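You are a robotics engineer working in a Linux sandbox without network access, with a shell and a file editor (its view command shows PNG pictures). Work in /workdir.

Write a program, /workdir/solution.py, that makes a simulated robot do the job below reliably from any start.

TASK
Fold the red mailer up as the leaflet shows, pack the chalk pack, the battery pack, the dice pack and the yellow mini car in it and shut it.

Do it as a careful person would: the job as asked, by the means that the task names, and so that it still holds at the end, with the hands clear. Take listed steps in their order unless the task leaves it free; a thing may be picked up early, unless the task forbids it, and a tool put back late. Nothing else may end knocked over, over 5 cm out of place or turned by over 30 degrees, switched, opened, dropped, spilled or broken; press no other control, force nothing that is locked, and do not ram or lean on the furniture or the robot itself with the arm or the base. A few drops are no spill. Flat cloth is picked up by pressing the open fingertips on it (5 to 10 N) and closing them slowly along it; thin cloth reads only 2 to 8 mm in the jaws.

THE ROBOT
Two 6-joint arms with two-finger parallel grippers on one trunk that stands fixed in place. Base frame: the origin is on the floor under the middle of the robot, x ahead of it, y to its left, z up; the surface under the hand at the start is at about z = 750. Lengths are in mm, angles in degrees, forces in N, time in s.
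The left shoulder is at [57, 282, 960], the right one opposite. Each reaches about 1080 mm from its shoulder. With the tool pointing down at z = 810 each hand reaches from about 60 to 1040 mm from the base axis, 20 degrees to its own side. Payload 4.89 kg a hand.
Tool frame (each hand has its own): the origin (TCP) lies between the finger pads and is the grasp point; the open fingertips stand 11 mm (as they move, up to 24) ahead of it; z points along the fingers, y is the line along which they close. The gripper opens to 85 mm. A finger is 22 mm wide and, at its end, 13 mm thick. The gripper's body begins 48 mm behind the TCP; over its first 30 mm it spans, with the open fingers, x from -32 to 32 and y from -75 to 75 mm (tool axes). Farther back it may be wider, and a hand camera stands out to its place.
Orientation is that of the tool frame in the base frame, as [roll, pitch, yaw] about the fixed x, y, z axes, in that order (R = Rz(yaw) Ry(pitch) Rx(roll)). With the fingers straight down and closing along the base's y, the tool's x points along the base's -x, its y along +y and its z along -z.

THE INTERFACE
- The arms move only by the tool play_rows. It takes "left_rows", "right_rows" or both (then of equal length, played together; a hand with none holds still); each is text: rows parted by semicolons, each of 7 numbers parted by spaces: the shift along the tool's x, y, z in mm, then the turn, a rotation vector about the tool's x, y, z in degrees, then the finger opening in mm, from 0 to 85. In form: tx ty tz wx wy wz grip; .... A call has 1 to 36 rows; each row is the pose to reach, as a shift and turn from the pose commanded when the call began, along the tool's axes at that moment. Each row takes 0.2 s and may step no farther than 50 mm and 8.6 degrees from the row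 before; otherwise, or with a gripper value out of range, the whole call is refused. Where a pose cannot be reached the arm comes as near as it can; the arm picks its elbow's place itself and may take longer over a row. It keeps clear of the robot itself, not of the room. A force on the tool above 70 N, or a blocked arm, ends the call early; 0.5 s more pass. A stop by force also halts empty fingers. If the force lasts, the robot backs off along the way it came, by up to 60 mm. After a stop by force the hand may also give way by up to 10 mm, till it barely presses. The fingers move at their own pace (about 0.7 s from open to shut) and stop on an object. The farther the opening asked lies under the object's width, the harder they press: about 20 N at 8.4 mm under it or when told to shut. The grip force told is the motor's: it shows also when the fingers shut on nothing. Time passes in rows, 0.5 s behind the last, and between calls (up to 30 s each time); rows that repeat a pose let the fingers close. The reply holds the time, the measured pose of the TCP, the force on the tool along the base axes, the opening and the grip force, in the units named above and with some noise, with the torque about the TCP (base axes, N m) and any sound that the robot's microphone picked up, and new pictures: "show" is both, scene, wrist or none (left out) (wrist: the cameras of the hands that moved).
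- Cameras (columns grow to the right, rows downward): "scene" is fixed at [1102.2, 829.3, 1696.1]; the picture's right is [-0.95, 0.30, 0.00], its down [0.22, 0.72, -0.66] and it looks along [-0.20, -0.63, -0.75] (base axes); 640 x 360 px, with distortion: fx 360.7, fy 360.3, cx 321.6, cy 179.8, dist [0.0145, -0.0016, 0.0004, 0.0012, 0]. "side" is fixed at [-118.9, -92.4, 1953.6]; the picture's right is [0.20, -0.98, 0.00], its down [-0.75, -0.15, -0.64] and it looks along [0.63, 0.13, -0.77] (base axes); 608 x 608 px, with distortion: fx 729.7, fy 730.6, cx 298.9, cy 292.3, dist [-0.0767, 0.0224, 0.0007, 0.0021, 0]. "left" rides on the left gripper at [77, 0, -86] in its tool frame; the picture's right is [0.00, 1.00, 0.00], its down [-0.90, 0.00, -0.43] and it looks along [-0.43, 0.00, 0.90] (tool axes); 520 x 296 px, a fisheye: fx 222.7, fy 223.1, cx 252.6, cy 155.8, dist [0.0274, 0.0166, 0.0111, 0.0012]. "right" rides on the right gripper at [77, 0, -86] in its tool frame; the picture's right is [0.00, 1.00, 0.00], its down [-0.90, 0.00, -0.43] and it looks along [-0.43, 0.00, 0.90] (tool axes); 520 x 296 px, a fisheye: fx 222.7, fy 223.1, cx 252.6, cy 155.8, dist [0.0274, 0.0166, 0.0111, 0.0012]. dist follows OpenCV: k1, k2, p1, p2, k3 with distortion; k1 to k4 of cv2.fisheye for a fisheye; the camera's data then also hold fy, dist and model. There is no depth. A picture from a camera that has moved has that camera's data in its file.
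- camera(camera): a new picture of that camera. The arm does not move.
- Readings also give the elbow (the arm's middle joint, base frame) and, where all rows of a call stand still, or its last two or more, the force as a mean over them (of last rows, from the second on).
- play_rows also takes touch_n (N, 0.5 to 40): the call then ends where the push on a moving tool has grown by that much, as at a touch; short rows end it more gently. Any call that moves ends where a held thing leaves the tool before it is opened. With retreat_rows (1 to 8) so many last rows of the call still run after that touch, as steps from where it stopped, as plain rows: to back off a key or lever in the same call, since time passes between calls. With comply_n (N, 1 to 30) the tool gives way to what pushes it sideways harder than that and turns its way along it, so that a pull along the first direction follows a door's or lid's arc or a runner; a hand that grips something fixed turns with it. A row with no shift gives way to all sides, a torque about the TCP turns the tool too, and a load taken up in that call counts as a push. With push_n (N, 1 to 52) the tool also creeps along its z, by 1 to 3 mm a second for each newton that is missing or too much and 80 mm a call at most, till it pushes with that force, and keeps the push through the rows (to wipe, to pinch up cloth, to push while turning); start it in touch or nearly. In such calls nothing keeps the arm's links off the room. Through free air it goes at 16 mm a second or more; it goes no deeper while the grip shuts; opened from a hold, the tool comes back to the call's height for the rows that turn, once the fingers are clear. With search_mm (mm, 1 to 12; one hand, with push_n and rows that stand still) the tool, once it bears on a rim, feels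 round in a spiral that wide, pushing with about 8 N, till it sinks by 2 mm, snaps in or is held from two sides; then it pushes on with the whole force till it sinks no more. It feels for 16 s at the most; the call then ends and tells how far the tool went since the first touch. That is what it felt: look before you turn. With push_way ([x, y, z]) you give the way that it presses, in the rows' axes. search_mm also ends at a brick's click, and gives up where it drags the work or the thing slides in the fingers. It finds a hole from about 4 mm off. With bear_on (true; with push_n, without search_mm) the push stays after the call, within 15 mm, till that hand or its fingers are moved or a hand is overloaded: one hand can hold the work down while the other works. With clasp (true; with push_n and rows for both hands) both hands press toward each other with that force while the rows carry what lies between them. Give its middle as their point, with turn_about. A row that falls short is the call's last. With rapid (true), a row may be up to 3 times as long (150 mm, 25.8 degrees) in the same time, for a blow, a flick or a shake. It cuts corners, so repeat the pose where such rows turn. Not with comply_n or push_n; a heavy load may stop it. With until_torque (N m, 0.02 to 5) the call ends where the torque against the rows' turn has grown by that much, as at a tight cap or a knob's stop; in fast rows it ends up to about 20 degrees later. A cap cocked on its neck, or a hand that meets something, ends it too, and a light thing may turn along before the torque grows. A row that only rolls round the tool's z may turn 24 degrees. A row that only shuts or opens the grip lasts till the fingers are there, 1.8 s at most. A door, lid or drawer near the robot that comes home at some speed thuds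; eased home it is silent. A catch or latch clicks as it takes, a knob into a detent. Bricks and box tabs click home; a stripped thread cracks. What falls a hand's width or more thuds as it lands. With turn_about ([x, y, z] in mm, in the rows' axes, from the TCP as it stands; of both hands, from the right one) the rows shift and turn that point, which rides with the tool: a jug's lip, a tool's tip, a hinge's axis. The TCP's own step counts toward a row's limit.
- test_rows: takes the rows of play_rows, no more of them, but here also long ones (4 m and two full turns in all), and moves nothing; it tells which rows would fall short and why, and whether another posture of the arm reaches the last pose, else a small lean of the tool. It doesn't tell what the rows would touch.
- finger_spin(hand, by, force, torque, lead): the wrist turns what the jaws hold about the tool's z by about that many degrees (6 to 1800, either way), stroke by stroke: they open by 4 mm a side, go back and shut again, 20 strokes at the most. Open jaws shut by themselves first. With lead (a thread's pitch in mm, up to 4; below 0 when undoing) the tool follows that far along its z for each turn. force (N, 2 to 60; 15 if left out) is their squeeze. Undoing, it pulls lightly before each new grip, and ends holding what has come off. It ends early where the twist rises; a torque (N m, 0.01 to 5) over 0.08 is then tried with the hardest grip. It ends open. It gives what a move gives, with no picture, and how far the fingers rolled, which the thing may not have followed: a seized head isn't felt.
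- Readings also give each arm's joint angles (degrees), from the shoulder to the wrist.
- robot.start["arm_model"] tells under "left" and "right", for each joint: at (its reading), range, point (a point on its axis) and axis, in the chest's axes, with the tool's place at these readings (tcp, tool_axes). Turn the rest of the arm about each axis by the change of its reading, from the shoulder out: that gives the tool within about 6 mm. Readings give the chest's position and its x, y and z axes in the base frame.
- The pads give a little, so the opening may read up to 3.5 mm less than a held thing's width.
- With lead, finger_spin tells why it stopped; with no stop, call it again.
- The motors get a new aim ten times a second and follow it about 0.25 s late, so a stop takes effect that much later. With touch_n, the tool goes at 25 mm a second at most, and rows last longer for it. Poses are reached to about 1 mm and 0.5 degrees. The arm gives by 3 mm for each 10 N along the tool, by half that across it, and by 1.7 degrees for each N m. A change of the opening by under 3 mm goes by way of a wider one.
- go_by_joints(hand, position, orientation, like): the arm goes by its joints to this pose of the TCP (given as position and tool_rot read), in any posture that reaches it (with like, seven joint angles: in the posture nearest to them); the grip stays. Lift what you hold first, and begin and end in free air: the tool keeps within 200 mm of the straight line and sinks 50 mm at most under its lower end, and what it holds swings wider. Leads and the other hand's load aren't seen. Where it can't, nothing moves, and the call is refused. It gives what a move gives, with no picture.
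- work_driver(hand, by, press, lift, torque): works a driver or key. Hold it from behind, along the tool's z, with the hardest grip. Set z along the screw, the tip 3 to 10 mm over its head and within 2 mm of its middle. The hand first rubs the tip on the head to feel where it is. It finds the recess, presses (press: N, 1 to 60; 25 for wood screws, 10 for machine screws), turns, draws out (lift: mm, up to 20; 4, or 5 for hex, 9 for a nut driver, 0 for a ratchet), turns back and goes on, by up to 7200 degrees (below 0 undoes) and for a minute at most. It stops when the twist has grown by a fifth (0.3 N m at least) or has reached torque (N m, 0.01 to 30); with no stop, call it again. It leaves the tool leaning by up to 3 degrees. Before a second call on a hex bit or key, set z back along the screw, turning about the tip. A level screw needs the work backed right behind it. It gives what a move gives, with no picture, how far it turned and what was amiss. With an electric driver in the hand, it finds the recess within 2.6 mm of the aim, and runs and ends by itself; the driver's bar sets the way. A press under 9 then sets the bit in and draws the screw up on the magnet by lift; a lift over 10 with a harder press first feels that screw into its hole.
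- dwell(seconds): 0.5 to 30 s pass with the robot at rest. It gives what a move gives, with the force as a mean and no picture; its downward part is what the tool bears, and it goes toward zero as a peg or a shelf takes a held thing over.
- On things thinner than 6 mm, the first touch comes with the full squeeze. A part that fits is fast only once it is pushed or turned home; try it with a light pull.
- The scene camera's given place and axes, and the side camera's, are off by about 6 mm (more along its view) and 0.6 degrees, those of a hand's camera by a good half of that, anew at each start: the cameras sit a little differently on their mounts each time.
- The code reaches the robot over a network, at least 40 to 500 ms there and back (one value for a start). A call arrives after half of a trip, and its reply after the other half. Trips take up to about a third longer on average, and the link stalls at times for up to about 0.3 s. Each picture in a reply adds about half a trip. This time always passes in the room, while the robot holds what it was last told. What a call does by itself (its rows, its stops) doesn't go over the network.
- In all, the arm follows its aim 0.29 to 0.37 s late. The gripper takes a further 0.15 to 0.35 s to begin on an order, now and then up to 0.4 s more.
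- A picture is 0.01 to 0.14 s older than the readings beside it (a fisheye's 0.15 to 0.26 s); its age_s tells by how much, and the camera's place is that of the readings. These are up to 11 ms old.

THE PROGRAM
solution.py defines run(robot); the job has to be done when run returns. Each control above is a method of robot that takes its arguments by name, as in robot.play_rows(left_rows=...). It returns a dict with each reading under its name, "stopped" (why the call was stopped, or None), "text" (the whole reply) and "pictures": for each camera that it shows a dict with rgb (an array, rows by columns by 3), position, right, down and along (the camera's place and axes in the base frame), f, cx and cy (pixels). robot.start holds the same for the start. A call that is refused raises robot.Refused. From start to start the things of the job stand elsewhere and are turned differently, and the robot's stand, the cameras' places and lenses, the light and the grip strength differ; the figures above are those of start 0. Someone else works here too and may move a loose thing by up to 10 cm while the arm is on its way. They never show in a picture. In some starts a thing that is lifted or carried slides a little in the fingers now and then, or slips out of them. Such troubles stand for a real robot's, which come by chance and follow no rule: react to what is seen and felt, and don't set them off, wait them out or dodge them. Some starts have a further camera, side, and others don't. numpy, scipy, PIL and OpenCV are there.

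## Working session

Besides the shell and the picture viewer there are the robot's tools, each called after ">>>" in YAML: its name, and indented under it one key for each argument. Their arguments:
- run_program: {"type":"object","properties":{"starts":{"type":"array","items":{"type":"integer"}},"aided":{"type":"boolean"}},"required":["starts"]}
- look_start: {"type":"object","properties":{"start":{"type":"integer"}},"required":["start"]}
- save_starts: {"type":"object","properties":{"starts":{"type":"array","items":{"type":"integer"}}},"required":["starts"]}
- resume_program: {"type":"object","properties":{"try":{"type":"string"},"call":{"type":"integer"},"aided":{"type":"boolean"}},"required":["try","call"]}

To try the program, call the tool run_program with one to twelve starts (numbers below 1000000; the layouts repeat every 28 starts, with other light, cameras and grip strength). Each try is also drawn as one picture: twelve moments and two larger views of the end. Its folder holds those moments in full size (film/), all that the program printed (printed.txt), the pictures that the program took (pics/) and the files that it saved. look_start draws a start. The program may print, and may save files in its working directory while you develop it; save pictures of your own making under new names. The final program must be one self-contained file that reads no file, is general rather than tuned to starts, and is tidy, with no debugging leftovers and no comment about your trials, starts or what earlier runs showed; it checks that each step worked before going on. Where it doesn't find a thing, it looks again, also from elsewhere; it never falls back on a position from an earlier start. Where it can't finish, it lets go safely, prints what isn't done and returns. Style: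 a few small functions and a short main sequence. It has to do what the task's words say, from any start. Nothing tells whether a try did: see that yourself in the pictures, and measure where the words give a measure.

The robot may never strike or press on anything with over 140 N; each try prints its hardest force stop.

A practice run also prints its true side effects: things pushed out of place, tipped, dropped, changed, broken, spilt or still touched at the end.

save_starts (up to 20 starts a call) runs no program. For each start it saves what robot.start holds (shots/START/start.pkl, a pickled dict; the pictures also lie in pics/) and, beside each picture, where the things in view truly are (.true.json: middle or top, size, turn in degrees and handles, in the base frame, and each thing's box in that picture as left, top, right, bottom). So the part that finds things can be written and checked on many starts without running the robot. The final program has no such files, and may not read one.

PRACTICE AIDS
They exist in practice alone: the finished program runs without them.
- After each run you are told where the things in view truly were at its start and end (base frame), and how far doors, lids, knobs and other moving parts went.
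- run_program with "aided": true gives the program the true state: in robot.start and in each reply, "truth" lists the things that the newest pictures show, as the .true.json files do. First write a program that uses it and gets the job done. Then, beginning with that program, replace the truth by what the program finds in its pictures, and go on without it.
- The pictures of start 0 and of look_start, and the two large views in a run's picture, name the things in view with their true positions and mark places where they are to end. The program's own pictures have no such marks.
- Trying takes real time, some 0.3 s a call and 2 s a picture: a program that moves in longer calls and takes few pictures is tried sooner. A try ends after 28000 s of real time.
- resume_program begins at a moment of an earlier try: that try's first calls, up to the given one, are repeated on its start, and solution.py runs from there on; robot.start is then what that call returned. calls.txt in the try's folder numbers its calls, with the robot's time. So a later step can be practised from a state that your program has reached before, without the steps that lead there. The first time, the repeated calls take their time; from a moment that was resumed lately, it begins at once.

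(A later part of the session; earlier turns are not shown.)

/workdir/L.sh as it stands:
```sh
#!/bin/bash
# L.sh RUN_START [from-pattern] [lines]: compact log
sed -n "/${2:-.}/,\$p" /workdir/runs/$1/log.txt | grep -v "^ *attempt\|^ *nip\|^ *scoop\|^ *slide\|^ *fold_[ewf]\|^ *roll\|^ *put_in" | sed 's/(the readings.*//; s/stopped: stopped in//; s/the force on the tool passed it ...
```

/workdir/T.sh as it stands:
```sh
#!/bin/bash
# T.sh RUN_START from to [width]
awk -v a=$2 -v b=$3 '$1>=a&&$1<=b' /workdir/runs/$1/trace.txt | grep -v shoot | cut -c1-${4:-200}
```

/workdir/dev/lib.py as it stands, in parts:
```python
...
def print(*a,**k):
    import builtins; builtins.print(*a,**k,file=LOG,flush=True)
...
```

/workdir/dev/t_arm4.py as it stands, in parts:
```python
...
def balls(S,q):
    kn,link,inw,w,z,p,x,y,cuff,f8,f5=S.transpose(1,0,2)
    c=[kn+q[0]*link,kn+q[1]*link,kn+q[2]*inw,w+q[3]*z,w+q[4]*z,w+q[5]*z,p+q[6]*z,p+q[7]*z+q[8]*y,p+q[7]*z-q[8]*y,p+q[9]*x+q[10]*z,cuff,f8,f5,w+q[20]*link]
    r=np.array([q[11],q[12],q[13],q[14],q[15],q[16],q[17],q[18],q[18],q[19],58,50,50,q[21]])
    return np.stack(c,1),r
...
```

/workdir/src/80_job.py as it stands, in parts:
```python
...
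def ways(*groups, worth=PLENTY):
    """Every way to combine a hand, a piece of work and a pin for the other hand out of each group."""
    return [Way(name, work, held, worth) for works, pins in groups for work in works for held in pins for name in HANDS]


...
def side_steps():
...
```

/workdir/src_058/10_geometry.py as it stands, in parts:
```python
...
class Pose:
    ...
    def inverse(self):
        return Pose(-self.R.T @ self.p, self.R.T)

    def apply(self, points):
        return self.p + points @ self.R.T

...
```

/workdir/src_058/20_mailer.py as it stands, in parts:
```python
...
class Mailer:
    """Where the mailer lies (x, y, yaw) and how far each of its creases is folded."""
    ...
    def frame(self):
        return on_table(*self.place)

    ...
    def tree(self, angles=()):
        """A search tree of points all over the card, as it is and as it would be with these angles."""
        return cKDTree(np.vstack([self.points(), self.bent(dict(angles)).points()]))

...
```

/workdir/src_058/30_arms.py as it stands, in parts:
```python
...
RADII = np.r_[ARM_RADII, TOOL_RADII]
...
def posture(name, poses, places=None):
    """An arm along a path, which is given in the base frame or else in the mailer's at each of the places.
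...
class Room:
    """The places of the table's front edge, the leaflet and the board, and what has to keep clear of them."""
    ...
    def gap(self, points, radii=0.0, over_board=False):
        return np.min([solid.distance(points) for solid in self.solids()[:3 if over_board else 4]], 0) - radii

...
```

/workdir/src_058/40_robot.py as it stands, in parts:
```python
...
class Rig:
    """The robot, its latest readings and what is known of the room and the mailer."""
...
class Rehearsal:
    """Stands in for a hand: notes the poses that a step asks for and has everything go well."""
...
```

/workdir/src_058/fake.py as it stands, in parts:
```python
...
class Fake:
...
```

```bash
cd /workdir; ./T.sh 058_start39 570 592 230; echo; ./T.sh 058_start39 735 758 230; ls runs/058_start39/pics | tail -5; ls runs/058_start39/film
```

```text
572 1430 attempt:1707 *L [-18.1 -15.2 11.2] F[ 0.2 -0.7 4.2] g0.2 R [221.5 -40.5 277. ] F[ 1.1 -0.7 0.3] g85.2 
573 1431 attempt:1708 *L [-18.1 -15.1 11.3] F[ 1. -1.7 4.1] g0.2 R [221.5 -40.5 276.9] F[ 0.2 -0.4 0.2] g85.2 
574 1433 bear_down:521 *L [-18.3 -15. 6.7] F[ 0.3 -10.2 39.7] g0.2 R [222. -41.3 277.5] F[-0. 0.7 0.2] g85.2 
575 1435 bear_down:522 *L [-18.2 -15. 6.7] F[-2. -4.6 39. ] g0.2 R [221.9 -41.2 277.5] F[-0.3 -0.8 -0.9] g85.2 
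576 1438 fold_wing:1512 L [-18.2 -14.9 6.7] F[-0.4 -4.5 38.3] g0.2 *R [189.3 131.8 114. ] F[-0.4 -0.6 0.7] g37.6 
581 1442 fold_wing:1514 L [-18.6 -14.8 6.7] F[ 0.1 -1.7 37.5] g0.2 *R [151.5 125.7 89.2] F[0. 0.2 0. ] g37.6 
582 1447 fold_wing:1515 L [-20. -13. 6.2] F[-4.9 -4.4 41. ] g0.2 *R [ 65.8 77.1 115.5] F[ 4. 2.2 -1.8] g38.8 
583 1448 fold_wing:1516 L [-19.9 -13.2 6.2] F[-2.6 -5.9 40.8] g0.2 *R [ 65.5 83.5 112.7] F[-1.4 12. 0.3] g16.4 
584 1463 fold_wing:1517 L [-19.5 -13.5 6.2] F[ 0. -8.1 41.9] g0.2 R [ 66.3 82.6 112.5] F[0.2 8.4 0.4] g15.2 
585 1467 fold_wing:1518 L [-19.3 -13.4 6.5] F[-1.4 -2.6 42.3] g0.2 *R [131.8 76.9 113.7] F[0.3 0.5 0. ] g38.1 
586 1468 fold_wing:1519 L [-19.3 -13.5 6.5] F[-3.4 -2.8 41.3] g0.2 *R [176.6 89.7 141. ] F[ 0.5 0. -0.7] g38.1 
587 1469 attempt:1715 *L [-18.8 -14.5 22.7] F[ 0.1 0.2 -1.4] g0.2 R [176.3 90.6 140.6] F[-0. -0.1 0. ] g38.1 
588 1471 attempt:1716 *L [-19.4 -23.5 129.4] F[-0.6 -0.7 0.5] g0.2 R [176.1 90.3 140.5] F[ 0.1 -0. -0.6] g38.1 
589 1475 go_to_first:1067 *L [ 77.6 -196.9 280.5] F[-1.2 -0. -0.7] g85.1 R [176.4 90.1 140.5] F[ 0.6 0.7 -1.1] g38.1 
590 1478 go_to_first:1067 L [ 77.6 -197. 280.3] F[-0.5 0.1 -0.2] g85.1 *R [168.4 -28.2 326.1] F[-0.5 0.5 1.6] g85.4 

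738 1888 attempt:1707 L [-100.9 18.4 358.6] F[-1. 0.4 0. ] g85.0 *R [ 16.7 -14.1 12. ] F[0.4 0.4 0. ] g0.0 
739 1890 attempt:1708 L [-101. 18.4 358.6] F[0. 0. 0.2] g85.0 *R [ 16.7 -14.1 11.9] F[-0.8 0. -0.5] g0.0 
740 1892 bear_down:521 L [-100.5 17.5 359.4] F[ 0.1 -0.4 0. ] g85.0 *R [ 16.1 -13.8 6.6] F[10. -9. 40.4] g0.0 
741 1894 bear_down:522 L [-100.5 17.6 359.3] F[ 0.8 -0. 0.5] g85.0 *R [ 16. -13.7 6.6] F[ 5.1 -5.5 39.7] g0.0 
742 1897 fold_wing:1512 *L [-188. 133.2 111.8] F[0.2 0.3 0.6] g37.8 R [ 15.9 -13.6 6.6] F[ 5.6 -5.3 39.8] g0.0 
747 1902 fold_wing:1514 *L [-152.4 125.3 89.5] F[ 0.1 0.4 -0.3] g37.8 R [ 15.7 -13.1 6.6] F[ 5.4 -4.8 42.5] g0.0 
748 1907 fold_wing:1515 *L [-75.6 81.1 117.5] F[-25.6 9.8 6.6] g40.8 R [ 17.9 -10.6 6.3] F[13.4 -0.9 39.5] g0.0 
749 1909 fold_wing:1516 *L [-65.4 78.7 111.6] F[-3.1 -1.7 1.7] g12.6 R [ 18. -10.4 6.4] F[11.2 2.7 38. ] g0.0 
750 1924 fold_wing:1517 L [-65.6 78.8 111.5] F[-3. -0.2 0.6] g12.6 R [ 17.5 -10.6 6.4] F[ 9.1 2.5 39.1] g0.0 
751 1927 fold_wing:1518 *L [-131.9 74.8 113.1] F[-0.8 -0.4 0.2] g38.1 R [ 17.4 -10.6 6.4] F[ 9. 1.9 38.2] g0.0 
752 1928 fold_wing:1519 *L [-176.9 87.8 139.1] F[-0.1 -0.1 0.8] g38.1 R [ 17.3 -10.6 6.4] F[ 8.9 2.2 38.3] g0.0 
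753 1929 attempt:1715 L [-177.5 88.2 138.8] F[-0.1 -0. -0.3] g38.1 *R [ 21.1 -12.1 17.2] F[ 0.3 0. -0.2] g0.0 
754 1931 attempt:1716 L [-177.5 88.2 138.7] F[-1. 0.2 0.1] g38.1 *R [ 17.1 -23.7 128.2] F[ 0.8 -0.1 0. ] g0.0 
755 1935 go_to_first:1067 *L [-102.8 17.1 360.5] F[ 0.1 -0.2 -0.1] g85.3 R [ 17.1 -23.8 128.3] F[-0. 0.1 -0.3] g0.0 
756 1940 go_to_first:1067 L [-102. 17.4 360.6] F[ 0.5 -0. 0.5] g85.3 *R [176.4 8.5 325.3] F[-0.3 -0.3 -0.3] g85.3 
995_scene.png
996_left.json
996_left.png
997_right.json
997_right.png
00_0s.png
01_589s.png
02_977s.png
03_1348s.png
04_1509s.png
05_1743s.png
06_1898s.png
07_2101s.png
08_2167s.png
09_2269s.png
10_2355s.png
11_2425s.png
```

```bash
cd /workdir; for r in 058_start14 058_start58 055_start18 055_start21 055_start27; do echo $r; grep -h "fold_wing" runs/$r/trace.txt | cut -c1-210 | grep -v dwell | head -20; done
```

```text
058_start14
598 1232 fold_wing:1512 L [-16.9 -13.9 6.4] F[ 0.9 -4.5 39. ] g0.0 *R [189.8 132.6 113.5] F[-0.5 -0.1 -0.2] g38.5 
603 1236 fold_wing:1514 L [-17.5 -14.6 6.4] F[ 1.7 -4. 38.5] g0.0 *R [148.9 124.8 89.5] F[ 0.2 -0.3 0.3] g38.5 
604 1240 fold_wing:1515 L [-17.6 -14.5 6.3] F[ 0.6 -5.4 39.1] g0.0 *R [ 65.5 77.6 113.9] F[ 3.2 0.7 -0.2] g39.3 
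605 1242 fold_wing:1516 L [-17.5 -14.5 6.1] F[ 0.3 -7.4 39.7] g0.0 *R [ 64.7 82.9 111.8] F[0.1 2.7 0.4] g12.7 
606 1256 fold_wing:1517 L [-17.6 -14.3 6.1] F[-0.2 -6.8 39.6] g0.0 R [ 64.7 82.9 111.9] F[ 0.7 2.7 -0.4] g12.2 
607 1259 fold_wing:1518 L [-17.7 -14.2 6.3] F[ 1.6 -3.6 37.5] g0.0 *R [132.3 76.6 113.7] F[ 0.2 -0.1 0.1] g37.2 
608 1260 fold_wing:1519 L [-17.7 -14.2 6.3] F[-0.5 -3.3 38.4] g0.0 *R [176.4 88.5 140.5] F[ 0. -0.1 0.9] g37.2 
646 1361 fold_wing:1512 *L [-128.1 150.4 374.5] F[-0.1 -0.4 0.3] g40.0 R [ 15. -14.4 6.5] F[ 2.9 -6.2 39.6] g0.0 
647 1364 fold_wing:1512 *L [-189.5 133.8 113.6] F[-0.3 -0.5 -0.4] g38.3 R [ 14.9 -14.2 6.5] F[ 2.3 -5. 39.7] g0.0 
652 1368 fold_wing:1514 *L [-150.9 125.8 88.4] F[ 0.4 0.5 -1.1] g38.3 R [ 14.6 -14.8 6.5] F[ 1.1 -5.9 38.6] g0.0 
653 1372 fold_wing:1515 *L [-67.4 74.8 112.7] F[-4.7 1.6 0. ] g38.6 R [ 14.6 -14.6 6.3] F[ 3.5 -5.6 40.9] g0.0 
654 1375 fold_wing:1516 *L [-65.9 81.3 110.7] F[-0.4 7.6 0.5] g12.2 R [ 14.6 -14.6 6.2] F[ 4.7 -8.3 40.9] g0.0 
655 1390 fold_wing:1517 L [-66.4 81.1 110.7] F[-1.7 7.1 -0.3] g12.2 R [ 14.4 -14.5 6.2] F[ 4.8 -7.9 40.9] g0.0 
656 1392 fold_wing:1518 *L [-131.9 74.5 112.9] F[0.3 0. 0.3] g37.5 R [ 14. -14.3 6.6] F[ 2.8 -3.8 39.9] g0.0 
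657 1393 fold_wing:1519 *L [-176.7 88.5 139.9] F[ 0.9 -0.2 -0.4] g37.5 R [ 14.1 -14.2 6.6] F[ 1.4 -4.4 40.5] g0.0 
058_start58
451 1073 fold_wing:1512 L [-18. -13.4 6.4] F[ 0.8 -7.8 39.7] g0.0 *R [186.9 134.3 112.3] F[-0.7 0.6 -0.8] g38.7 
456 1077 fold_wing:1514 L [-18.1 -13.8 6.4] F[ 1.9 -6.3 38.9] g0.0 *R [151.1 128.1 88.7] F[-0.5 1. -0.1] g38.7 
457 1082 fold_wing:1515 L [-18.3 -13.6 6.2] F[ 0.1 -9.7 38.3] g0.0 *R [ 67.2 79.3 113.3] F[ 5.1 1.8 -2.1] g39.3 
458 1084 fold_wing:1516 L [-18.2 -13.6 6.1] F[ 1.2 -12.1 40.6] g0.0 *R [ 65.6 83.6 111.9] F[ 1.3 3.6 -0.8] g14.0 
459 1099 fold_wing:1517 L [-18.4 -13.1 6.1] F[ 0.9 -9.2 38.2] g0.0 R [ 65.8 83.8 111.9] F[ 1.5 4.1 -1.3] g13.7 
460 1102 fold_wing:1518 L [-18.3 -12.8 6.5] F[ 2.8 -3.5 40.7] g0.0 *R [133.2 78.2 114.7] F[0.3 0.4 0.1] g38.4 
461 1103 fold_wing:1519 L [-18.3 -12.8 6.5] F[ 1.5 -4.1 41.2] g0.0 *R [177.7 91.8 142.6] F[-0.1 -0.3 0.3] g38.4 
496 1214 fold_wing:1512 *L [-78.7 287.2 342.1] F[ 0.1 -0.6 -1. ] g37.8 R [ 15.2 -13.3 6.5] F[ 6. -4.9 37.8] g0.0 
497 1217 fold_wing:1512 *L [-186.9 136.3 110.3] F[-0.2 -0.6 -0.1] g37.8 R [ 15.2 -13.2 6.5] F[ 4.3 -4.4 37.5] g0.0 
502 1221 fold_wing:1514 *L [-151.7 126.5 88.2] F[-0.3 -0.6 -0.4] g37.8 R [ 14.7 -13.7 6.5] F[ 3.8 -3.9 38.4] g0.0 
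503 1226 fold_wing:1515 *L [-64.7 78.3 114.4] F[-3.4 2.4 -1. ] g38.5 R [ 14.6 -13.7 6.3] F[ 5.3 -6. 38.4] g0.0 
504 1228 fold_wing:1516 *L [-63.8 83.4 113.2] F[ 0.3 3.8 -0.5] g13.3 R [ 14.5 -13.8 6.2] F[ 5.8 -7.1 39.4] g0.0 
505 1243 fold_wing:1517 L [-64.3 83.5 113.2] F[-1.8 3.6 0.3] g13.3 R [ 14.1 -13.6 6.2] F[ 4.6 -6.7 38.2] g0.0 
506 1246 fold_wing:1518 *L [-130.5 78.3 114. ] F[0.7 0.7 0.5] g37.8 R [ 14.1 -13.3 6.3] F[ 0.9 -3.5 39.6] g0.0 
507 1247 fold_wing:1519 *L [-176.2 91.4 142.8] F[0.3 0. 0. ] g37.8 R [ 14.1 -13.3 6.3] F[ 1.3 -3.1 39.4] g0.0 
055_start18
395 823 fold_wing:1509 L [-19.7 -14.6 6.3] F[ 3.9 -4.2 39.7] g0.0 *R [187.5 135.5 112.8] F[-0.6 -0.4 0.3] g38.2 
400 827 fold_wing:1511 L [-20.2 -14.9 6.3] F[ 2.6 -5.8 41.5] g0.0 *R [152.1 127.7 89.8] F[-0.2 -0. 1.2] g38.2 
401 831 fold_wing:1512 L [-20.2 -14.7 6.2] F[ 0.8 -7.8 40. ] g0.0 *R [ 65.1 76.3 112.9] F[ 2.5 0.8 -0.6] g39.0 
402 834 fold_wing:1513 L [-20.2 -14.6 6.1] F[ 2.6 -10.4 40.1] g0.0 *R [ 64.8 81.9 110.7] F[-1. 3.7 0.6] g13.2 
403 848 fold_wing:1514 L [-20.3 -14.2 6.1] F[ 0.8 -9.3 40. ] g0.0 R [ 64.9 82.2 110.7] F[ 0.3 3.2 -0.3] g13.1 
404 851 fold_wing:1515 L [-20.1 -14. 6.3] F[-0. -5.4 40. ] g0.0 *R [131.7 76.3 112.3] F[ 0.6 -0.2 0.6] g37.8 
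405 852 fold_wing:1516 L [-20.2 -13.9 6.3] F[ 0.9 -4.3 41.6] g0.0 *R [175.9 89.4 138.8] F[0.2 0.5 1. ] g37.8 
441 948 fold_wing:1509 *L [-185.1 135.3 112.8] F[-0.8 -0.1 -0.6] g37.4 R [ 16.6 -14.1 6.5] F[ 0.7 -6.5 41.6] g0.0 
446 952 fold_wing:1511 *L [-152.5 126.6 89.3] F[ 0.2 0.1 -0.3] g37.4 R [ 16.4 -14.2 6.5] F[ 0.3 -5.5 40.7] g0.0 
447 957 fold_wing:1512 *L [-66.1 76.2 114.5] F[-3. 0.9 0.4] g38.3 R [ 16.4 -14. 6.5] F[ 1.8 -7.2 41. ] g0.0 
448 959 fold_wing:1513 *L [-65.3 81.8 111.8] F[0.9 3. 1.1] g13.5 R [ 16.3 -14. 6.4] F[ 2.3 -10.3 40.6] g0.0 
449 974 fold_wing:1514 L [-65.7 82. 111.8] F[0.2 4.1 0. ] g13.2 R [ 16.3 -13.5 6.4] F[ 2.8 -9.6 40.6] g0.0 
450 976 fold_wing:1515 *L [-132.4 77. 113.4] F[ 0.8 -0.5 -0.4] g37.8 R [ 16.3 -13.2 6.3] F[ 0.2 -4.7 40.6] g0.0 
451 977 fold_wing:1516 *L [-177.2 90. 141.2] F[-0. -0.1 -0.3] g37.8 R [ 16.3 -13.2 6.3] F[ 1. -5. 40.1] g0.0 
055_start21
466 1027 fold_wing:1509 L [-17.9 -13.8 6.4] F[ 3.9 -6.4 41. ] g0.0 *R [187. 136.5 112.1] F[ 0.6 0.1 -0.4] g37.7 
471 1031 fold_wing:1511 L [-18.7 -13.5 6.4] F[ 2.7 -6. 41.4] g0.0 *R [151.7 130.6 86.7] F[-0.7 -0.8 0.2] g37.7 
472 1036 fold_wing:1512 L [-18.8 -13.3 6.3] F[ 2.6 -6.5 40.3] g0.0 *R [ 65.4 82.5 115.1] F[ 3.7 1.6 -2.4] g38.5 
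473 1038 fold_wing:1513 L [-18.9 -13.3 6.2] F[ 2.5 -8.4 40.7] g0.0 *R [ 64. 87.7 112.3] F[0.9 2.5 0. ] g13.4 
474 1053 fold_wing:1514 L [-19.2 -13.1 6.2] F[ 2.2 -7.4 39.3] g0.0 R [ 63.9 87.8 112.5] F[ 1.1 2.5 -0.7] g13.3 
475 1056 fold_wing:1515 L [-19.2 -12.7 6.5] F[ 1.4 -4.1 38.5] g0.0 *R [131.4 82.3 114.5] F[-0.2 -0. 0.4] g38.3 
476 1057 fold_wing:1516 L [-19.3 -12.6 6.5] F[ 1. -3.2 38.6] g0.0 *R [175.7 94.8 142.2] F[-0.1 0.3 0.5] g38.3 
512 1169 fold_wing:1509 *L [-184.8 140.9 109.9] F[-0.4 -0.3 -0.7] g38.6 R [ 17.8 -13.4 6.4] F[ 4.4 -4.7 39.3] g0.0 
513 1170 fold_wing:1509 *L [-187.9 139. 112.7] F[ 0.2 0.8 -0.5] g38.6 R [ 17.8 -13.4 6.4] F[ 4.8 -5.3 39.3] g0.0 
518 1174 fold_wing:1511 *L [-151.6 130.5 89.8] F[0.6 0.1 0.1] g38.6 R [ 17.1 -12.4 6.4] F[ 4. -6. 40.9] g0.0 
519 1179 fold_wing:1512 *L [-67.1 80.8 112.9] F[-4.4 3. -0.2] g39.1 R [ 18.8 -10.1 6.3] F[11. -3.7 39.6] g0.0 
520 1181 fold_wing:1513 *L [-66.7 86.8 110.5] F[-4.5 9.8 -0.2] g14.8 R [ 18.7 -10.2 6.1] F[10.7 -4.4 40.1] g0.0 
521 1196 fold_wing:1514 L [-67.4 86.4 110.5] F[-4.9 7.5 -0.8] g14.8 R [ 18.3 -10.5 5.8] F[10.6 -6.5 41. ] g0.0 
522 1199 fold_wing:1515 *L [-130.9 81.2 113.7] F[ 0.4 -0.4 -0.5] g38.6 R [ 16.7 -10.6 6.5] F[ 4.4 0.2 39.7] g0.0 
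523 1200 fold_wing:1516 *L [-176.3 92.8 140.9] F[0.3 0.2 0.5] g38.6 R [ 16.6 -10.6 6.5] F[ 5.2 0.1 39.2] g0.0 
055_start27
381 826 fold_wing:1509 L [-17.7 -13.7 6.3] F[ 2.7 -7.3 40.4] g0.0 *R [186.3 135.5 112.2] F[ 1.3 -0.5 0.3] g38.4 
386 830 fold_wing:1511 L [-18.1 -13.5 6.3] F[ 3.2 -3.2 38.5] g0.0 *R [151.3 128.3 88.6] F[-0.2 -0.6 -0.2] g38.4 
387 835 fold_wing:1512 L [-18.2 -13.4 6.2] F[ 1.3 -6. 38.7] g0.0 *R [ 65.3 79.3 113.4] F[3.7 0.3 0. ] g38.9 
388 837 fold_wing:1513 L [-18.2 -13.3 6.1] F[ 2.6 -7.4 38.1] g0.0 *R [ 64.3 85. 111.3] F[-0.6 3. 0.4] g13.8 
389 852 fold_wing:1514 L [-18.3 -13. 6.1] F[ 3.1 -7.1 39.2] g0.0 R [ 64.5 85. 111.3] F[0.1 2.5 0.2] g13.8 
390 855 fold_wing:1515 L [-18.5 -13. 6.3] F[ 1.8 -3.9 38.7] g0.0 *R [131.1 78.9 113.7] F[ 0.1 -0.2 0.3] g38.5 
391 856 fold_wing:1516 L [-18.5 -13. 6.3] F[ 1.1 -4.5 38.1] g0.0 *R [175.4 92.5 142.7] F[0. 0.3 0. ] g38.5 
428 954 fold_wing:1509 *L [-187. 136.7 112.9] F[ 0.9 -0.1 -0.8] g37.6 R [ 18. -13.1 6.3] F[ 2.2 -6.3 39.1] g0.1 
433 958 fold_wing:1511 *L [-151.2 129.4 88. ] F[ 0.4 0.5 -0.3] g37.6 R [ 17.6 -13.1 6.3] F[ 1.4 -6. 40.6] g0.1 
434 963 fold_wing:1512 *L [-66.3 78.2 114. ] F[-2.6 1. 0.2] g37.9 R [ 17.5 -12.9 6.3] F[ 1.8 -7.3 39.2] g0.1 
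435 966 fold_wing:1513 *L [-65.6 83.4 111.3] F[ 0. 1.3 -0.1] g9.7 R [ 17.6 -12.8 6.1] F[ 3. -10.5 38.8] g0.1 
436 981 fold_wing:1514 L [-65.8 82.7 112. ] F[-1.3 5.3 -0.8] g13.4 R [ 17.3 -12.3 6.1] F[ 2.3 -9.6 39.9] g0.1 
437 984 fold_wing:1515 *L [-131.2 77.6 114.6] F[ 0.4 -0.4 -0.5] g38.3 R [ 17.5 -12.2 6.2] F[ 0.5 -3.5 39.7] g0.1 
438 985 fold_wing:1516 *L [-177.3 90.8 142.1] F[-0.2 -0.6 -0.5] g38.3 R [ 17.5 -12.2 6.2] F[ 2.3 -3.5 39.8] g0.1 
```

```bash
cd /workdir; ./T.sh 058_start39 624 645 330; echo; ./T.sh 058_start39 655 675 260 | grep -v dwell
```

```text
624 1558 attempt:1704 L [ 72.4 -201.5 278.9] F[-0.3 0.4 -0.7] g85.1 *R [ 17.8 -28. 130.3] F[ 0.6 -0.1 -0.6] g0.0 
629 1567 attempt:1707 L [ 72.3 -201.5 278.9] F[-0.5 -0.1 1.1] g85.1 *R [ 17.7 -12.6 12.1] F[0.4 0.4 0.7] g0.0 
630 1568 attempt:1708 L [ 72.4 -201.6 278.9] F[ 0.1 -0. 0.9] g85.1 *R [ 17.9 -13.1 12.1] F[ 0.7 -0.5 -1.4] g0.0 
631 1570 bear_down:521 L [ 73. -202.5 279.4] F[ 0.2 -0.8 0.6] g85.1 *R [ 16.7 -12.2 6.6] F[ 8.8 -12. 40.5] g0.0 
632 1572 bear_down:522 L [ 72.9 -202.3 279.3] F[ 0. 0.1 -1.6] g85.1 *R [ 16.8 -12.1 6.5] F[ 0.8 -4.3 40. ] g0.0 
633 1582 fold_wing:1512 *L [-152.8 147.6 373.7] F[-0.2 0.5 -0.3] g39.6 R [ 16.8 -12. 6.5] F[ 1.4 -4.8 40.4] g0.0 
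634 1584 fold_wing:1512 *L [-187.2 134. 111.6] F[-1. -0.2 -0.1] g38.3 R [ 16.7 -11.9 6.5] F[ 2.8 -5.9 40.4] g0.0 
639 1588 fold_wing:1514 *L [-151.4 125.4 89.9] F[0.1 0.6 0.3] g38.3 R [ 16.5 -11.4 6.5] F[ 2.1 -4.2 39.8] g0.0 
640 1593 fold_wing:1515 *L [-81. 84.1 117. ] F[-0.5 1.3 0.5] g36.7 R [18.5 -7. 6.8] F[-0.4 -1.9 3.5] g0.0 stopped in row 20 (right hand): the force on the tool passed its limit at 70 N (the readings are from after the stop); the commanded pose is now the measured on
641 1596 back_out:544 *L [-129.1 102. 204.2] F[-0. -0.2 -0.6] g38.0 R [18.5 -6.8 6.6] F[ 0.2 -0.6 3.8] g0.0 
642 1598 attempt:1715 L [-129.3 102.2 204.1] F[-0.3 -0. -0.3] g38.0 *R [19.4 -2.4 35.2] F[ 0.3 -0.2 0.4] g0.0 
643 1599 attempt:1716 L [-129. 102.2 204.3] F[-0.1 -0.5 -0.2] g38.0 *R [ 18.6 -24. 85.8] F[ 1. -0.4 -0.2] g0.0 right hand out of reach, approached as far as the arm can: row 4 (row 4: the arm would meet the other arm; short by 16.0 mm and 2.0 degrees)
644 1608 go_to_first:1067 *L [ 72.9 -197.9 497. ] F[-0.9 0.3 -0.6] g84.2 R [ 18.7 -23.9 85.8] F[ 0.4 0.9 -0.2] g0.0 
645 1610 go_to_first:1067 *L [ 72.7 -198.1 277.4] F[-0.1 -0.1 0.3] g84.2 R [ 18.6 -24. 85.7] F[ 0. 0.2 -0.4] g0.0 

657 1634 attempt:1707 L [ 82.1 -200.4 277.4] F[ 0.3 -0.7 -0.1] g84.2 *R [ 17.8 -13.1 10.6] F[-0.1 -1.4 1.8] g0.0 
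658 1635 attempt:1708 L [ 82.1 -200.4 277.3] F[-0.2 0.4 0. ] g84.2 *R [ 17.9 -13. 10.6] F[ 0.6 -1.1 1.8] g0.0 
659 1637 bear_down:521 L [ 82.7 -200.8 277.6] F[ 0.2 -0.6 -0.4] g84.2 *R [ 16.9 -12.8 6.3] F[ 7.8 -8.2 40.6] g0.0 
660 1639 bear_down:522 L [ 82.6 -200.8 277.5] F[0.1 0.8 0.3] g84.2 *R [ 16.9 -12.7 6.3] F[ 6.4 -6.5 40.3] g0.0 
661 1650 fold_wing:1512 *L [-155. 145.5 375.2] F[ 0.7 -0. -0.2] g39.7 R [ 16.6 -12.4 6.3] F[ 5.4 -5.4 39.6] g0.0 
662 1652 fold_wing:1512 *L [-187.6 136.9 113.3] F[ 0.2 0.7 -0.1] g38.6 R [ 16.6 -12.4 6.3] F[ 4.4 -3.7 39.8] g0.0 
667 1656 fold_wing:1514 *L [-150.9 124.1 89.1] F[-1. 0.3 0.3] g38.6 R [ 16. -12.8 6.3] F[ 4.1 -3.8 38.9] g0.0 
668 1661 fold_wing:1515 *L [-75.4 79.7 117.2] F[-25.1 8.6 6. ] g40.1 R [ 18.8 -10.5 6.4] F[11.9 -3.2 41.4] g0.0 
669 1662 fold_wing:1516 *L [-66.1 79.5 112.6] F[-2.8 0.2 0.8] g12.6 R [ 18.7 -10.5 6.6] F[ 9. 1.3 39.2] g0.0 
670 1677 fold_wing:1517 L [-66.2 79.1 112.5] F[-2.5 0.1 1.4] g12.6 R [ 18.3 -10.5 6.6] F[ 7. 0.8 39.5] g0.0 
671 1680 fold_wing:1518 *L [-132.8 74.5 113.5] F[ 0.2 -1. 0.2] g38.0 R [ 18.2 -10.6 6.6] F[ 8.5 0.2 38.8] g0.0 
672 1681 fold_wing:1519 *L [-178.8 85.4 140.7] F[ 0.5 -0.1 0.9] g38.0 R [ 18.1 -10.6 6.6] F[ 7.8 0.1 39.1] g0.0 
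673 1682 attempt:1715 L [-179.1 85.8 139.8] F[-1. -0.2 -0.5] g38.0 *R [ 19.5 -11.1 15.4] F[-0.2 0.2 -0.1] g0.0 
674 1684 attempt:1716 L [-179.2 85.7 139.9] F[ 0.3 -0. -0.6] g38.0 *R [ 19.5 -23.7 107.6] F[-0.3 0.1 -0.3] g0.0 right hand out of reach, approached as far as the arm can: row 5 (row 5: the arm would meet the other arm; short by 24.0 mm and 3.0 degrees)
675 1695 go_to_first:1067 *L [ 179.2 -134.2 444.3] F[ 0.1 0.2 -0.1] g85.0 R [ 19.6 -23.7 107.6] F[-0.2 0.2 0.6] g0.0 
```

View /workdir/runs/058_start39/film/06_1898s.png

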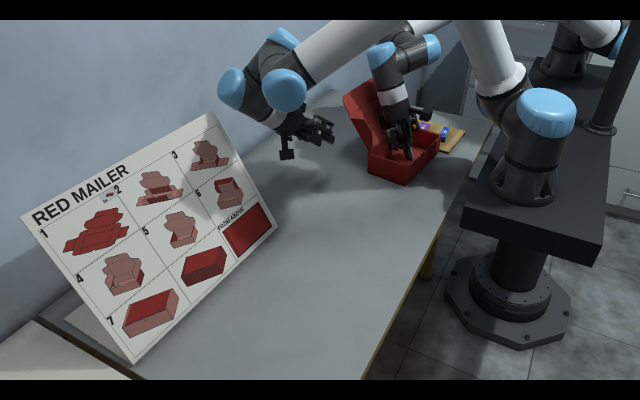

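```bash
cd /workdir; ls runs/058_start58; grep -rh "leant" runs/058_start58/*.txt | head; ./L.sh 058_start58 "" 200 150 | grep -v "move_mailer #\|search #\|snap\|veto" | head -30; grep -h "carry" runs/05[58]*/trace.txt | grep "held thing" | cut -c1-260
```

```text
calls.txt
film
film.png
log.txt
looks.pkl
pics
printed.txt
solution.py
trace.txt
223 562 fold_ears:1451 *L [ 80. -29.1 14.9] F[1.1 1.7 0.3] g0.0 R [-53.2 -2.2 4.4] F[-3.8 2.6 40.5] g0.0 the left upper arm leant on something, up to 10 N
225 570 fold_ears:1453 *L [182.1 -25.6 90.4] F[-0.1 -0. 0.3] g0.0 R [-52.9 -2.4 4.3] F[-3.1 2.3 39.8] g0.0 the left upper arm leant on something, up to 11 N
234 587 fold_ears:1453 *L [119.7 25.1 12.9] F[ 0. -1. 0.2] g0.0 R [-51.5 -4.4 5.2] F[-0.4 1.6 4.9] g0.0 the left upper arm leant on something, up to 49 N | stopped in row 7 (left hand): the arm was blocked; the commanded pose is now the measured one
RAISE THE FRONT WALL way 98 left c21 t46
 survey #11 c71 [330. 570. -88.] .93 fw=48 ERR [ 1.7 2.5 -0.3] TRUE fw=48
MOVE c71 t148
 survey #13 c87 [450. 550. -78.] .96 ERR [ 1.4 0.8 -0.3] TRUE 
  to [409.7 509.5 -38.3]
 survey #15 c107 [411. 510. -38.] .93 ERR [-0.5 1.6 -0.3] TRUE 
FOLD THE BACK WALL way 30 left c107 t247
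 fold_back #19 c143 [413. 509. -38.] .73 bw=17 l=11 ERR [ 2.2 0.9 -0.6] TRUE bw=18 l=10
 survey #20 c156 [412. 508. -37.] .93 bw=95 l=-18 rbe=-45 lbe=-44 ERR [ 3. 2.3 -0.5] TRUE bw=94 l=-17 rbe=-41 lbe=-41
MOVE c156 t357
  to [352.  468.3  82.5]
 survey #22 c175 [353. 470. 82.] .87 ERR [-0.3 1.1 0.4] TRUE 
FOLD THE FRONT WALL way 4 left c175 t433
 survey #25 c204 [353. 471. 83.] .82 fw=94 rfe=-38 lfe=-43 ERR [ 1.4 2.8 -0.3] TRUE fw=95 bw=85 rfe=-41 lfe=-41
FOLD THE RIGHT EARS way 4 left c204 t516
  TROUBLE the left arm was  row 7 (left hand): the arm was blocked; the commanded pose is now the measured one c237
 survey #29 c244 [361. 473. 78.] .91 rfe=93 rbe=88 fw=88 bw=91 ERR [2.1 2.8 0.2] TRUE fw=88 bw=92 rfe=90 rbe=95
MOVE c244 t615
  to [661.1 292.8 -81.8]
 survey #31 c265 [662. 294. -82.] .97 ERR [ 2.3 -0.3 0.4] TRUE rbe=95
FOLD THE LEFT EARS way 0 left c265 t698
 survey #35 c301 [664. 295. -82.] .96 lfe=88 lbe=84 fw=88 bw=85 ERR [ 2.2 1.1 -0. ] TRUE fw=88 bw=86 rbe=95 lfe=89 lbe=86
ROLL THE LEFT SIDE WALL way 0 left c301 t765
   heard: click, click
 survey #41 c362 [665. 295. -82.] .92 low=87 lwt=97 liw=91 ERR [3. 0.8 0. ] TRUE rbe=95 low=90 lwt=92 liw=88
MOVE c362 t869
  to [385.  514.8 -92. ]
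 survey #43 c380 [388. 513. -92.] .94 ERR [ 3.2 0.7 -0.4] TRUE rbe=95
ROLL THE RIGHT SIDE WALL way 1 right c380 t942
   heard: click, click
242 702 carry:1877 *L [-69.2 -58.8 99.6] F[0.3 0.1 0.6] g0.0 R [-319.1 -26.2 488.2] F[ 0.1 -0.3 0. ] g85.4 stopped in row 10 (left hand): the held thing left the tool; the commanded pose is now the measured one
```

```bash
cd /workdir; cat dev/t_hit.py; cat dev/load.py dev/ed.py dev/t_way.py
```

```text
from load import *
import load
for run,wi,stoprow in (('055_start11',0,22),('055_start12',0,19),('055_start30',6,27)):
    L=pickle.load(open(f'/workdir/runs/{run}/looks.pkl','rb'))[-1]
    rig=Rig(Fake(2)); rig.room=Room(*L['room']); rig.mailer=Mailer(L['place'],L['angles'])
    step=wall_steps()[2]; way=step.ways[wi]; r=Rehearsal(); way.work(r,rig.mailer)
    rig.hands[way.hand].aim=rig.mailer.frame@r.poses[-1]; rig.hands[OTHER[way.hand]].aim=rig.mailer.frame@way.pin[0]; rig.expected=step.result
    def arrive(self,*poses,frame=None):
        rows=between([self.aim]+list(poses)); print(run,len(rows))
        for i,p in enumerate(rows,1):
            if abs(i-stoprow)<4 or i in(1,len(rows)):
                b=posture(self.name,[p]).balls[0,0]; o=standing(rig,OTHER[self.name])[0,0]
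                d=norm(b[:,None]-o)-KEEP_APART[:,None]-KEEP_APART
                print(i,rig.mailer.frame.inverse().apply(p.p+p.R[:,2]*20),free_gaps(rig,self.name,[p]),np.unravel_index(d.argmin(),d.shape),'base',(norm(b[4:,:2]-SHOULDER[self.name][:2])-RADII[4:]).min().round(), b[7].round(), b[3].round())
    Hand.arrive=arrive
    watch(rig,'left')
import glob,sys,pickle,json,time
sys.path.insert(0,'/workdir/src')
exec(''.join(open(f).read() for f in sorted(glob.glob('/workdir/src/[1-9]*.py'))))
from fake import Fake,truth
np.set_printoptions(precision=1, suppress=True, linewidth=200)
def sheet(T,C,f='/workdir/pics/s.png'):
    h=max(t.shape[0] for t in T); w=max(t.shape[1] for t in T)
    T=[np.pad(t,((0,h-t.shape[0]),(0,w-t.shape[1]),(0,0))) for t in T]
    while len(T)%C: T.append(T[0]*0)
    cv2.imwrite(f,np.vstack([np.hstack(T[i:i+C]) for i in range(0,len(T),C)])[...,::-1])
def img(v): return np.ascontiguousarray(np.clip(255*(v.rgb*.55)**.8,0,255).astype(np.uint8))
def dots(im,uv,c,k=1):
    for u,w in np.reshape(uv,(-1,2)):
        if abs(u)<1e4 and abs(w)<1e4: cv2.circle(im,(int(round((u+.5)*k*8-4)),int(round((w+.5)*k*8-4))),6,c,-1,cv2.LINE_AA,3)
def sub(f,a,b):
    f='/workdir/src/'+f; s=open(f).read(); assert s.count(a)==1,(f,a,s.count(a)); open(f,'w').write(s.replace(a,b))
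import t_plan
from t_plan import *
_cw=load.clear_way
def cw(rig,name,goal,*a):
    try: return _cw(rig,name,goal,*a)
    except Trouble:
        f=sys._getframe(1)
        if f.f_code.co_name!='go_to_first':
            st=rig.hands[name].aim; o=rig.hands[OTHER[name]].aim
            print('NOWAY',name,f.f_back.f_code.co_name,'from',st.p,st.R[:,2],st.R[:,0],free_gaps(rig,name,[st]),'\n   to',goal.p,goal.R[:,2],goal.R[:,0],free_gaps(rig,name,[goal]),'\n   other',o.p,o.R[:,2],'mailer',rig.mailer.place)
            raise SystemExit
        raise
load.clear_way=cw
for s in map(int,sys.argv[1:]):
    try: sim(s)
    except SystemExit: print(s,STATE['out'])
```

```bash
cd /workdir/dev; cat > t_ua.py <<'E'
from load import *
L=pickle.load(open('/workdir/runs/058_start58/looks.pkl','rb'))[26]
print(L['place'],L['room'])
rig=Rig(Fake(2)); rig.room=Room(*L['room']); rig.mailer=Mailer(L['place'],L['angles'])
step=side_steps()[0]; way=step.ways[4]; r=Rehearsal(); way.work(r,rig.mailer)
card=rig.mailer.tree(step.result)
for p in r.poses:
    a=posture('left',[rig.mailer.frame@p]); b=a.balls[0,0]
    print((p.p+p.R[:,2]*24).round(),'slack',a.slack.round(),'card',(card.query(rig.mailer.frame.inverse().apply(b))[0]-RADII)[:10].round(),'room',rig.room.gap(b,RADII)[:5].round(),b[0].round(),b[2].round())
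E
OMP_NUM_THREADS=1 python t_ua.py; cd ..; grep -n "leant" runs/05*/trace.txt | cut -c1-60 | head -20; sed -n 220,240p runs/058_start58/calls.txt | cut -c1-200
```

```text
[353.4 470.8  82.7] (array([205.2, 571. , -89.9]), array([523.2, 998.2, -92.2]), array([439.8, 174.4, -51.2]))
[ 175. -112.   75.] slack [[211.]] card [ 35. 118. 303. 311. 259. 231. 234. 236. 252. 259.] room [ 88. 273. 404. 458. 397.] [166. 332. 960.] [ 300.  494. 1330.]
[ 150. -112.   35.] slack [[207.]] card [ 38. 114. 298. 303. 242. 205. 202. 195. 213. 224.] room [ 88. 269. 393. 451. 381.] [164. 330. 960.] [ 309.  497. 1323.]
[ 137. -108.   15.] slack [[205.]] card [ 39. 112. 295. 299. 234. 192. 185. 172. 192. 203.] room [ 88. 268. 388. 448. 372.] [164. 329. 960.] [ 313.  499. 1320.]
[137. -75.  15.] slack [[191.]] card [ 32. 117. 302. 311. 240. 192. 176. 160. 174. 183.] room [ 88. 272. 404. 456. 379.] [168. 334. 960.] [ 300.  501. 1328.]
[133. -42.  15.] slack [[173.]] card [ 25. 122. 310. 322. 248. 193. 167. 150. 155. 161.] room [ 88. 277. 420. 465. 385.] [172. 340. 960.] [ 286.  500. 1337.]
[128. -34.  15.] slack [[167.]] card [ 24. 124. 312. 326. 250. 192. 163. 145. 150. 153.] room [ 88. 278. 425. 468. 387.] [173. 341. 960.] [ 282.  497. 1340.]
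[121. -27.  15.] slack [[161.]] card [ 23. 126. 315. 329. 251. 191. 159. 140. 142. 146.] room [ 88. 280. 430. 471. 389.] [174. 342. 960.] [ 278.  493. 1343.]
[113. -23.  15.] slack [[154.]] card [ 23. 127. 318. 333. 252. 190. 154. 135. 134. 139.] room [ 88. 281. 434. 474. 391.] [174. 342. 960.] [ 275.  488. 1346.]
[104. -20.  15.] slack [[149.]] card [ 24. 129. 320. 335. 253. 189. 148. 129. 126. 133.] room [ 88. 282. 437. 476. 393.] [173. 341. 960.] [ 272.  483. 1348.]
[ 94. -21.  15.] slack [[144.]] card [ 25. 130. 322. 337. 253. 187. 143. 124. 120. 129.] room [ 88. 283. 439. 478. 394.] [172. 340. 960.] [ 270.  478. 1350.]
[ 85. -23.  15.] slack [[141.]] card [ 27. 131. 323. 339. 253. 185. 139. 119. 116. 126.] room [ 88. 284. 441. 479. 395.] [171. 338. 960.] [ 269.  472. 1351.]
[ 77. -28.  15.] slack [[140.]] card [ 29. 131. 324. 339. 252. 183. 135. 115. 113. 126.] room [ 88. 284. 441. 480. 395.] [170. 336. 960.] [ 269.  467. 1352.]
[ 85. -23.  15.] slack [[141.]] card [ 27. 131. 323. 339. 253. 185. 139. 119. 116. 126.] room [ 88. 284. 441. 479. 395.] [171. 338. 960.] [ 269.  472. 1351.]
[ 94. -21.  15.] slack [[144.]] card [ 25. 130. 322. 337. 253. 187. 143. 124. 120. 129.] room [ 88. 283. 439. 478. 394.] [172. 340. 960.] [ 270.  478. 1350.]
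[104. -20.  15.] slack [[149.]] card [ 24. 129. 320. 335. 253. 189. 148. 129. 126. 133.] room [ 88. 282. 437. 476. 393.] [173. 341. 960.] [ 272.  483. 1348.]
[113. -23.  15.] slack [[154.]] card [ 23. 127. 318. 333. 252. 190. 154. 135. 134. 139.] room [ 88. 281. 434. 474. 391.] [174. 342. 960.] [ 275.  488. 1346.]
[121. -27.  15.] slack [[161.]] card [ 23. 126. 315. 329. 251. 191. 159. 140. 142. 146.] room [ 88. 280. 430. 471. 389.] [174. 342. 960.] [ 278.  493. 1343.]
[128. -34.  15.] slack [[167.]] card [ 24. 124. 312. 326. 250. 192. 163. 145. 150. 153.] room [ 88. 278. 425. 468. 387.] [173. 341. 960.] [ 282.  497. 1340.]
[165. -25.  50.] slack [[187.]] card [ 18. 127. 318. 334. 266. 220. 200. 192. 190. 193.] room [ 88. 281. 436. 474. 401.] [177. 346. 960.] [ 272.  498. 1346.]
[180. -25.  90.] slack [[203.]] card [ 16. 132. 325. 344. 283. 243. 229. 230. 223. 229.] room [ 88. 285. 448. 481. 419.] [178. 348. 960.] [ 262.  485. 1353.]
[175. 112.  75.] slack [[149.]] card [-14. 143. 344. 375. 305. 252. 222. 214. 181. 190.] room [ 88. 293. 490. 498. 427.] [192. 380. 960.] [ 224.  486. 1370.]
[150. 112.  35.] slack [[127.]] card [-13. 141. 339. 368. 290. 229. 191. 177. 138. 144.] room [ 88. 291. 483. 493. 411.] [192. 379. 960.] [ 230.  501. 1365.]
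[137. 108.  15.] slack [[118.]] card [-12. 138. 334. 363. 281. 217. 174. 159. 116. 121.] room [ 88. 289. 477. 489. 402.] [191. 377. 960.] [ 235.  511. 1361.]
[137.  75.  15.] slack [[129.]] card [ -4. 135. 330. 355. 273. 210. 169. 155. 119. 122.] room [ 88. 287. 465. 485. 399.] [188. 368. 960.] [ 245.  508. 1357.]
[133.  42.  15.] slack [[139.]] card [  5. 132. 325. 347. 266. 203. 164. 147. 123. 126.] room [ 88. 285. 454. 481. 396.] [184. 359. 960.] [ 256.  503. 1353.]
[128.  34.  15.] slack [[139.]] card [  7. 132. 325. 346. 264. 201. 161. 143. 122. 125.] room [ 88. 284. 452. 481. 396.] [182. 356. 960.] [ 257.  500. 1353.]
[121.  27.  15.] slack [[138.]] card [  9. 132. 325. 346. 263. 198. 157. 139. 118. 122.] room [ 88. 285. 452. 481. 396.] [181. 354. 960.] [ 258.  495. 1353.]
[113.  23.  15.] slack [[135.]] card [ 12. 132. 326. 346. 262. 196. 152. 134. 114. 119.] room [ 88. 285. 452. 482. 397.] [180. 352. 960.] [ 258.  490. 1354.]
[104.  20.  15.] slack [[132.]] card [ 13. 133. 327. 348. 262. 194. 147. 129. 107. 115.] room [ 88. 286. 453. 484. 398.] [179. 350. 960.] [ 257.  484. 1356.]
[94. 21. 15.] slack [[127.]] card [ 14. 134. 329. 350. 262. 192. 143. 124. 100. 109.] room [ 88. 287. 456. 486. 399.] [179. 349. 960.] [ 255.  479. 1358.]
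[85. 23. 15.] slack [[121.]] card [ 14. 136. 332. 352. 264. 191. 138. 117.  93. 104.] room [ 88. 288. 459. 488. 401.] [178. 349. 960.] [ 253.  473. 1360.]
[77. 28. 15.] slack [[115.]] card [ 14. 137. 334. 355. 265. 191. 135. 111.  86.  99.] room [ 88. 289. 463. 490. 403.] [179. 350. 960.] [ 249.  468. 1362.]
[85. 23. 15.] slack [[121.]] card [ 14. 136. 332. 352. 264. 191. 138. 117.  93. 104.] room [ 88. 288. 459. 488. 401.] [178. 349. 960.] [ 253.  473. 1360.]
[94. 21. 15.] slack [[127.]] card [ 14. 134. 329. 350. 262. 192. 143. 124. 100. 109.] room [ 88. 287. 456. 486. 399.] [179. 349. 960.] [ 255.  479. 1358.]
[104.  20.  15.] slack [[132.]] card [ 13. 133. 327. 348. 262. 194. 147. 129. 107. 115.] room [ 88. 286. 453. 484. 398.] [179. 350. 960.] [ 257.  484. 1356.]
[113.  23.  15.] slack [[135.]] card [ 12. 132. 326. 346. 262. 196. 152. 134. 114. 119.] room [ 88. 285. 452. 482. 397.] [180. 352. 960.] [ 258.  490. 1354.]
[121.  27.  15.] slack [[138.]] card [  9. 132. 325. 346. 263. 198. 157. 139. 118. 122.] room [ 88. 285. 452. 481. 396.] [181. 354. 960.] [ 258.  495. 1353.]
[128.  34.  15.] slack [[139.]] card [  7. 132. 325. 346. 264. 201. 161. 143. 122. 125.] room [ 88. 284. 452. 481. 396.] [182. 356. 960.] [ 257.  500. 1353.]
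[165.  25.  50.] slack [[167.]] card [  6. 133. 327. 349. 276. 225. 198. 190. 172. 175.] room [ 88. 285. 456. 483. 408.] [183. 357. 960.] [ 254.  497. 1355.]
[180.  25.  90.] slack [[183.]] card [  5. 137. 334. 358. 292. 247. 227. 227. 207. 214.] room [ 88. 289. 467. 490. 425.] [183. 358. 960.] [ 245.  482. 1362.]
runs/051_start28/trace.txt:274:416 830 attempt:1589 *L [ 17.
runs/051_start28/trace.txt:275:417 834 fold_wing:1422 L [ 17
runs/051_start28/trace.txt:276:418 835 shoot:1162 L [ 17.1 -
runs/051_start28/trace.txt:277:422 839 back_out:508 L [20.3 
runs/051_start28/trace.txt:278:423 840 attempt:1595 *L [19.1
runs/051_start28/trace.txt:390:601 1219 fold_wing:1425 L [ 2
runs/051_start28/trace.txt:391:602 1220 fold_wing:1426 L [ 1
runs/051_start28/trace.txt:392:603 1222 fold_wing:1426 L [ 1
runs/051_start28/trace.txt:393:604 1223 fold_wing:1426 L [ 1
runs/051_start28/trace.txt:394:605 1232 fold_wing:1427 L [ 2
runs/051_start28/trace.txt:395:606 1235 fold_wing:1428 L [ 1
runs/051_start28/trace.txt:396:607 1236 fold_wing:1429 L [ 1
runs/051_start28/trace.txt:397:608 1238 attempt:1595 *L [ 20
runs/051_start28/trace.txt:410:630 1282 fold_wing:1425 L [ 2
runs/051_start28/trace.txt:411:631 1283 fold_wing:1426 L [ 2
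runs/051_start28/trace.txt:412:632 1292 fold_wing:1427 L [ 2
runs/051_start28/trace.txt:413:633 1295 fold_wing:1428 L [ 1
runs/051_start28/trace.txt:414:634 1296 fold_wing:1429 L [ 1
runs/051_start28/trace.txt:415:635 1297 attempt:1595 *L [ 21
runs/051_start29/trace.txt:309:463 928 attempt:1589 *L [ 18.
220 469.3 s camera
221 469.5 s camera
222 471.4 s play_rows
223 474.8 s play_rows
224 495.5 s dwell
225 498.5 s play_rows
226 499.5 s play_rows
227 500.9 s play_rows
228 502.6 s test_rows
229 502.8 s test_rows
230 502.9 s test_rows
231 503.1 s test_rows
232 503.2 s test_rows
233 504.8 s test_rows
234 505.2 s test_rows
235 510.3 s play_rows
236 510.5 s test_rows
237 514.7 s play_rows
238 515.9 s dwell
239 516.0 s camera
240 516.4 s camera
```

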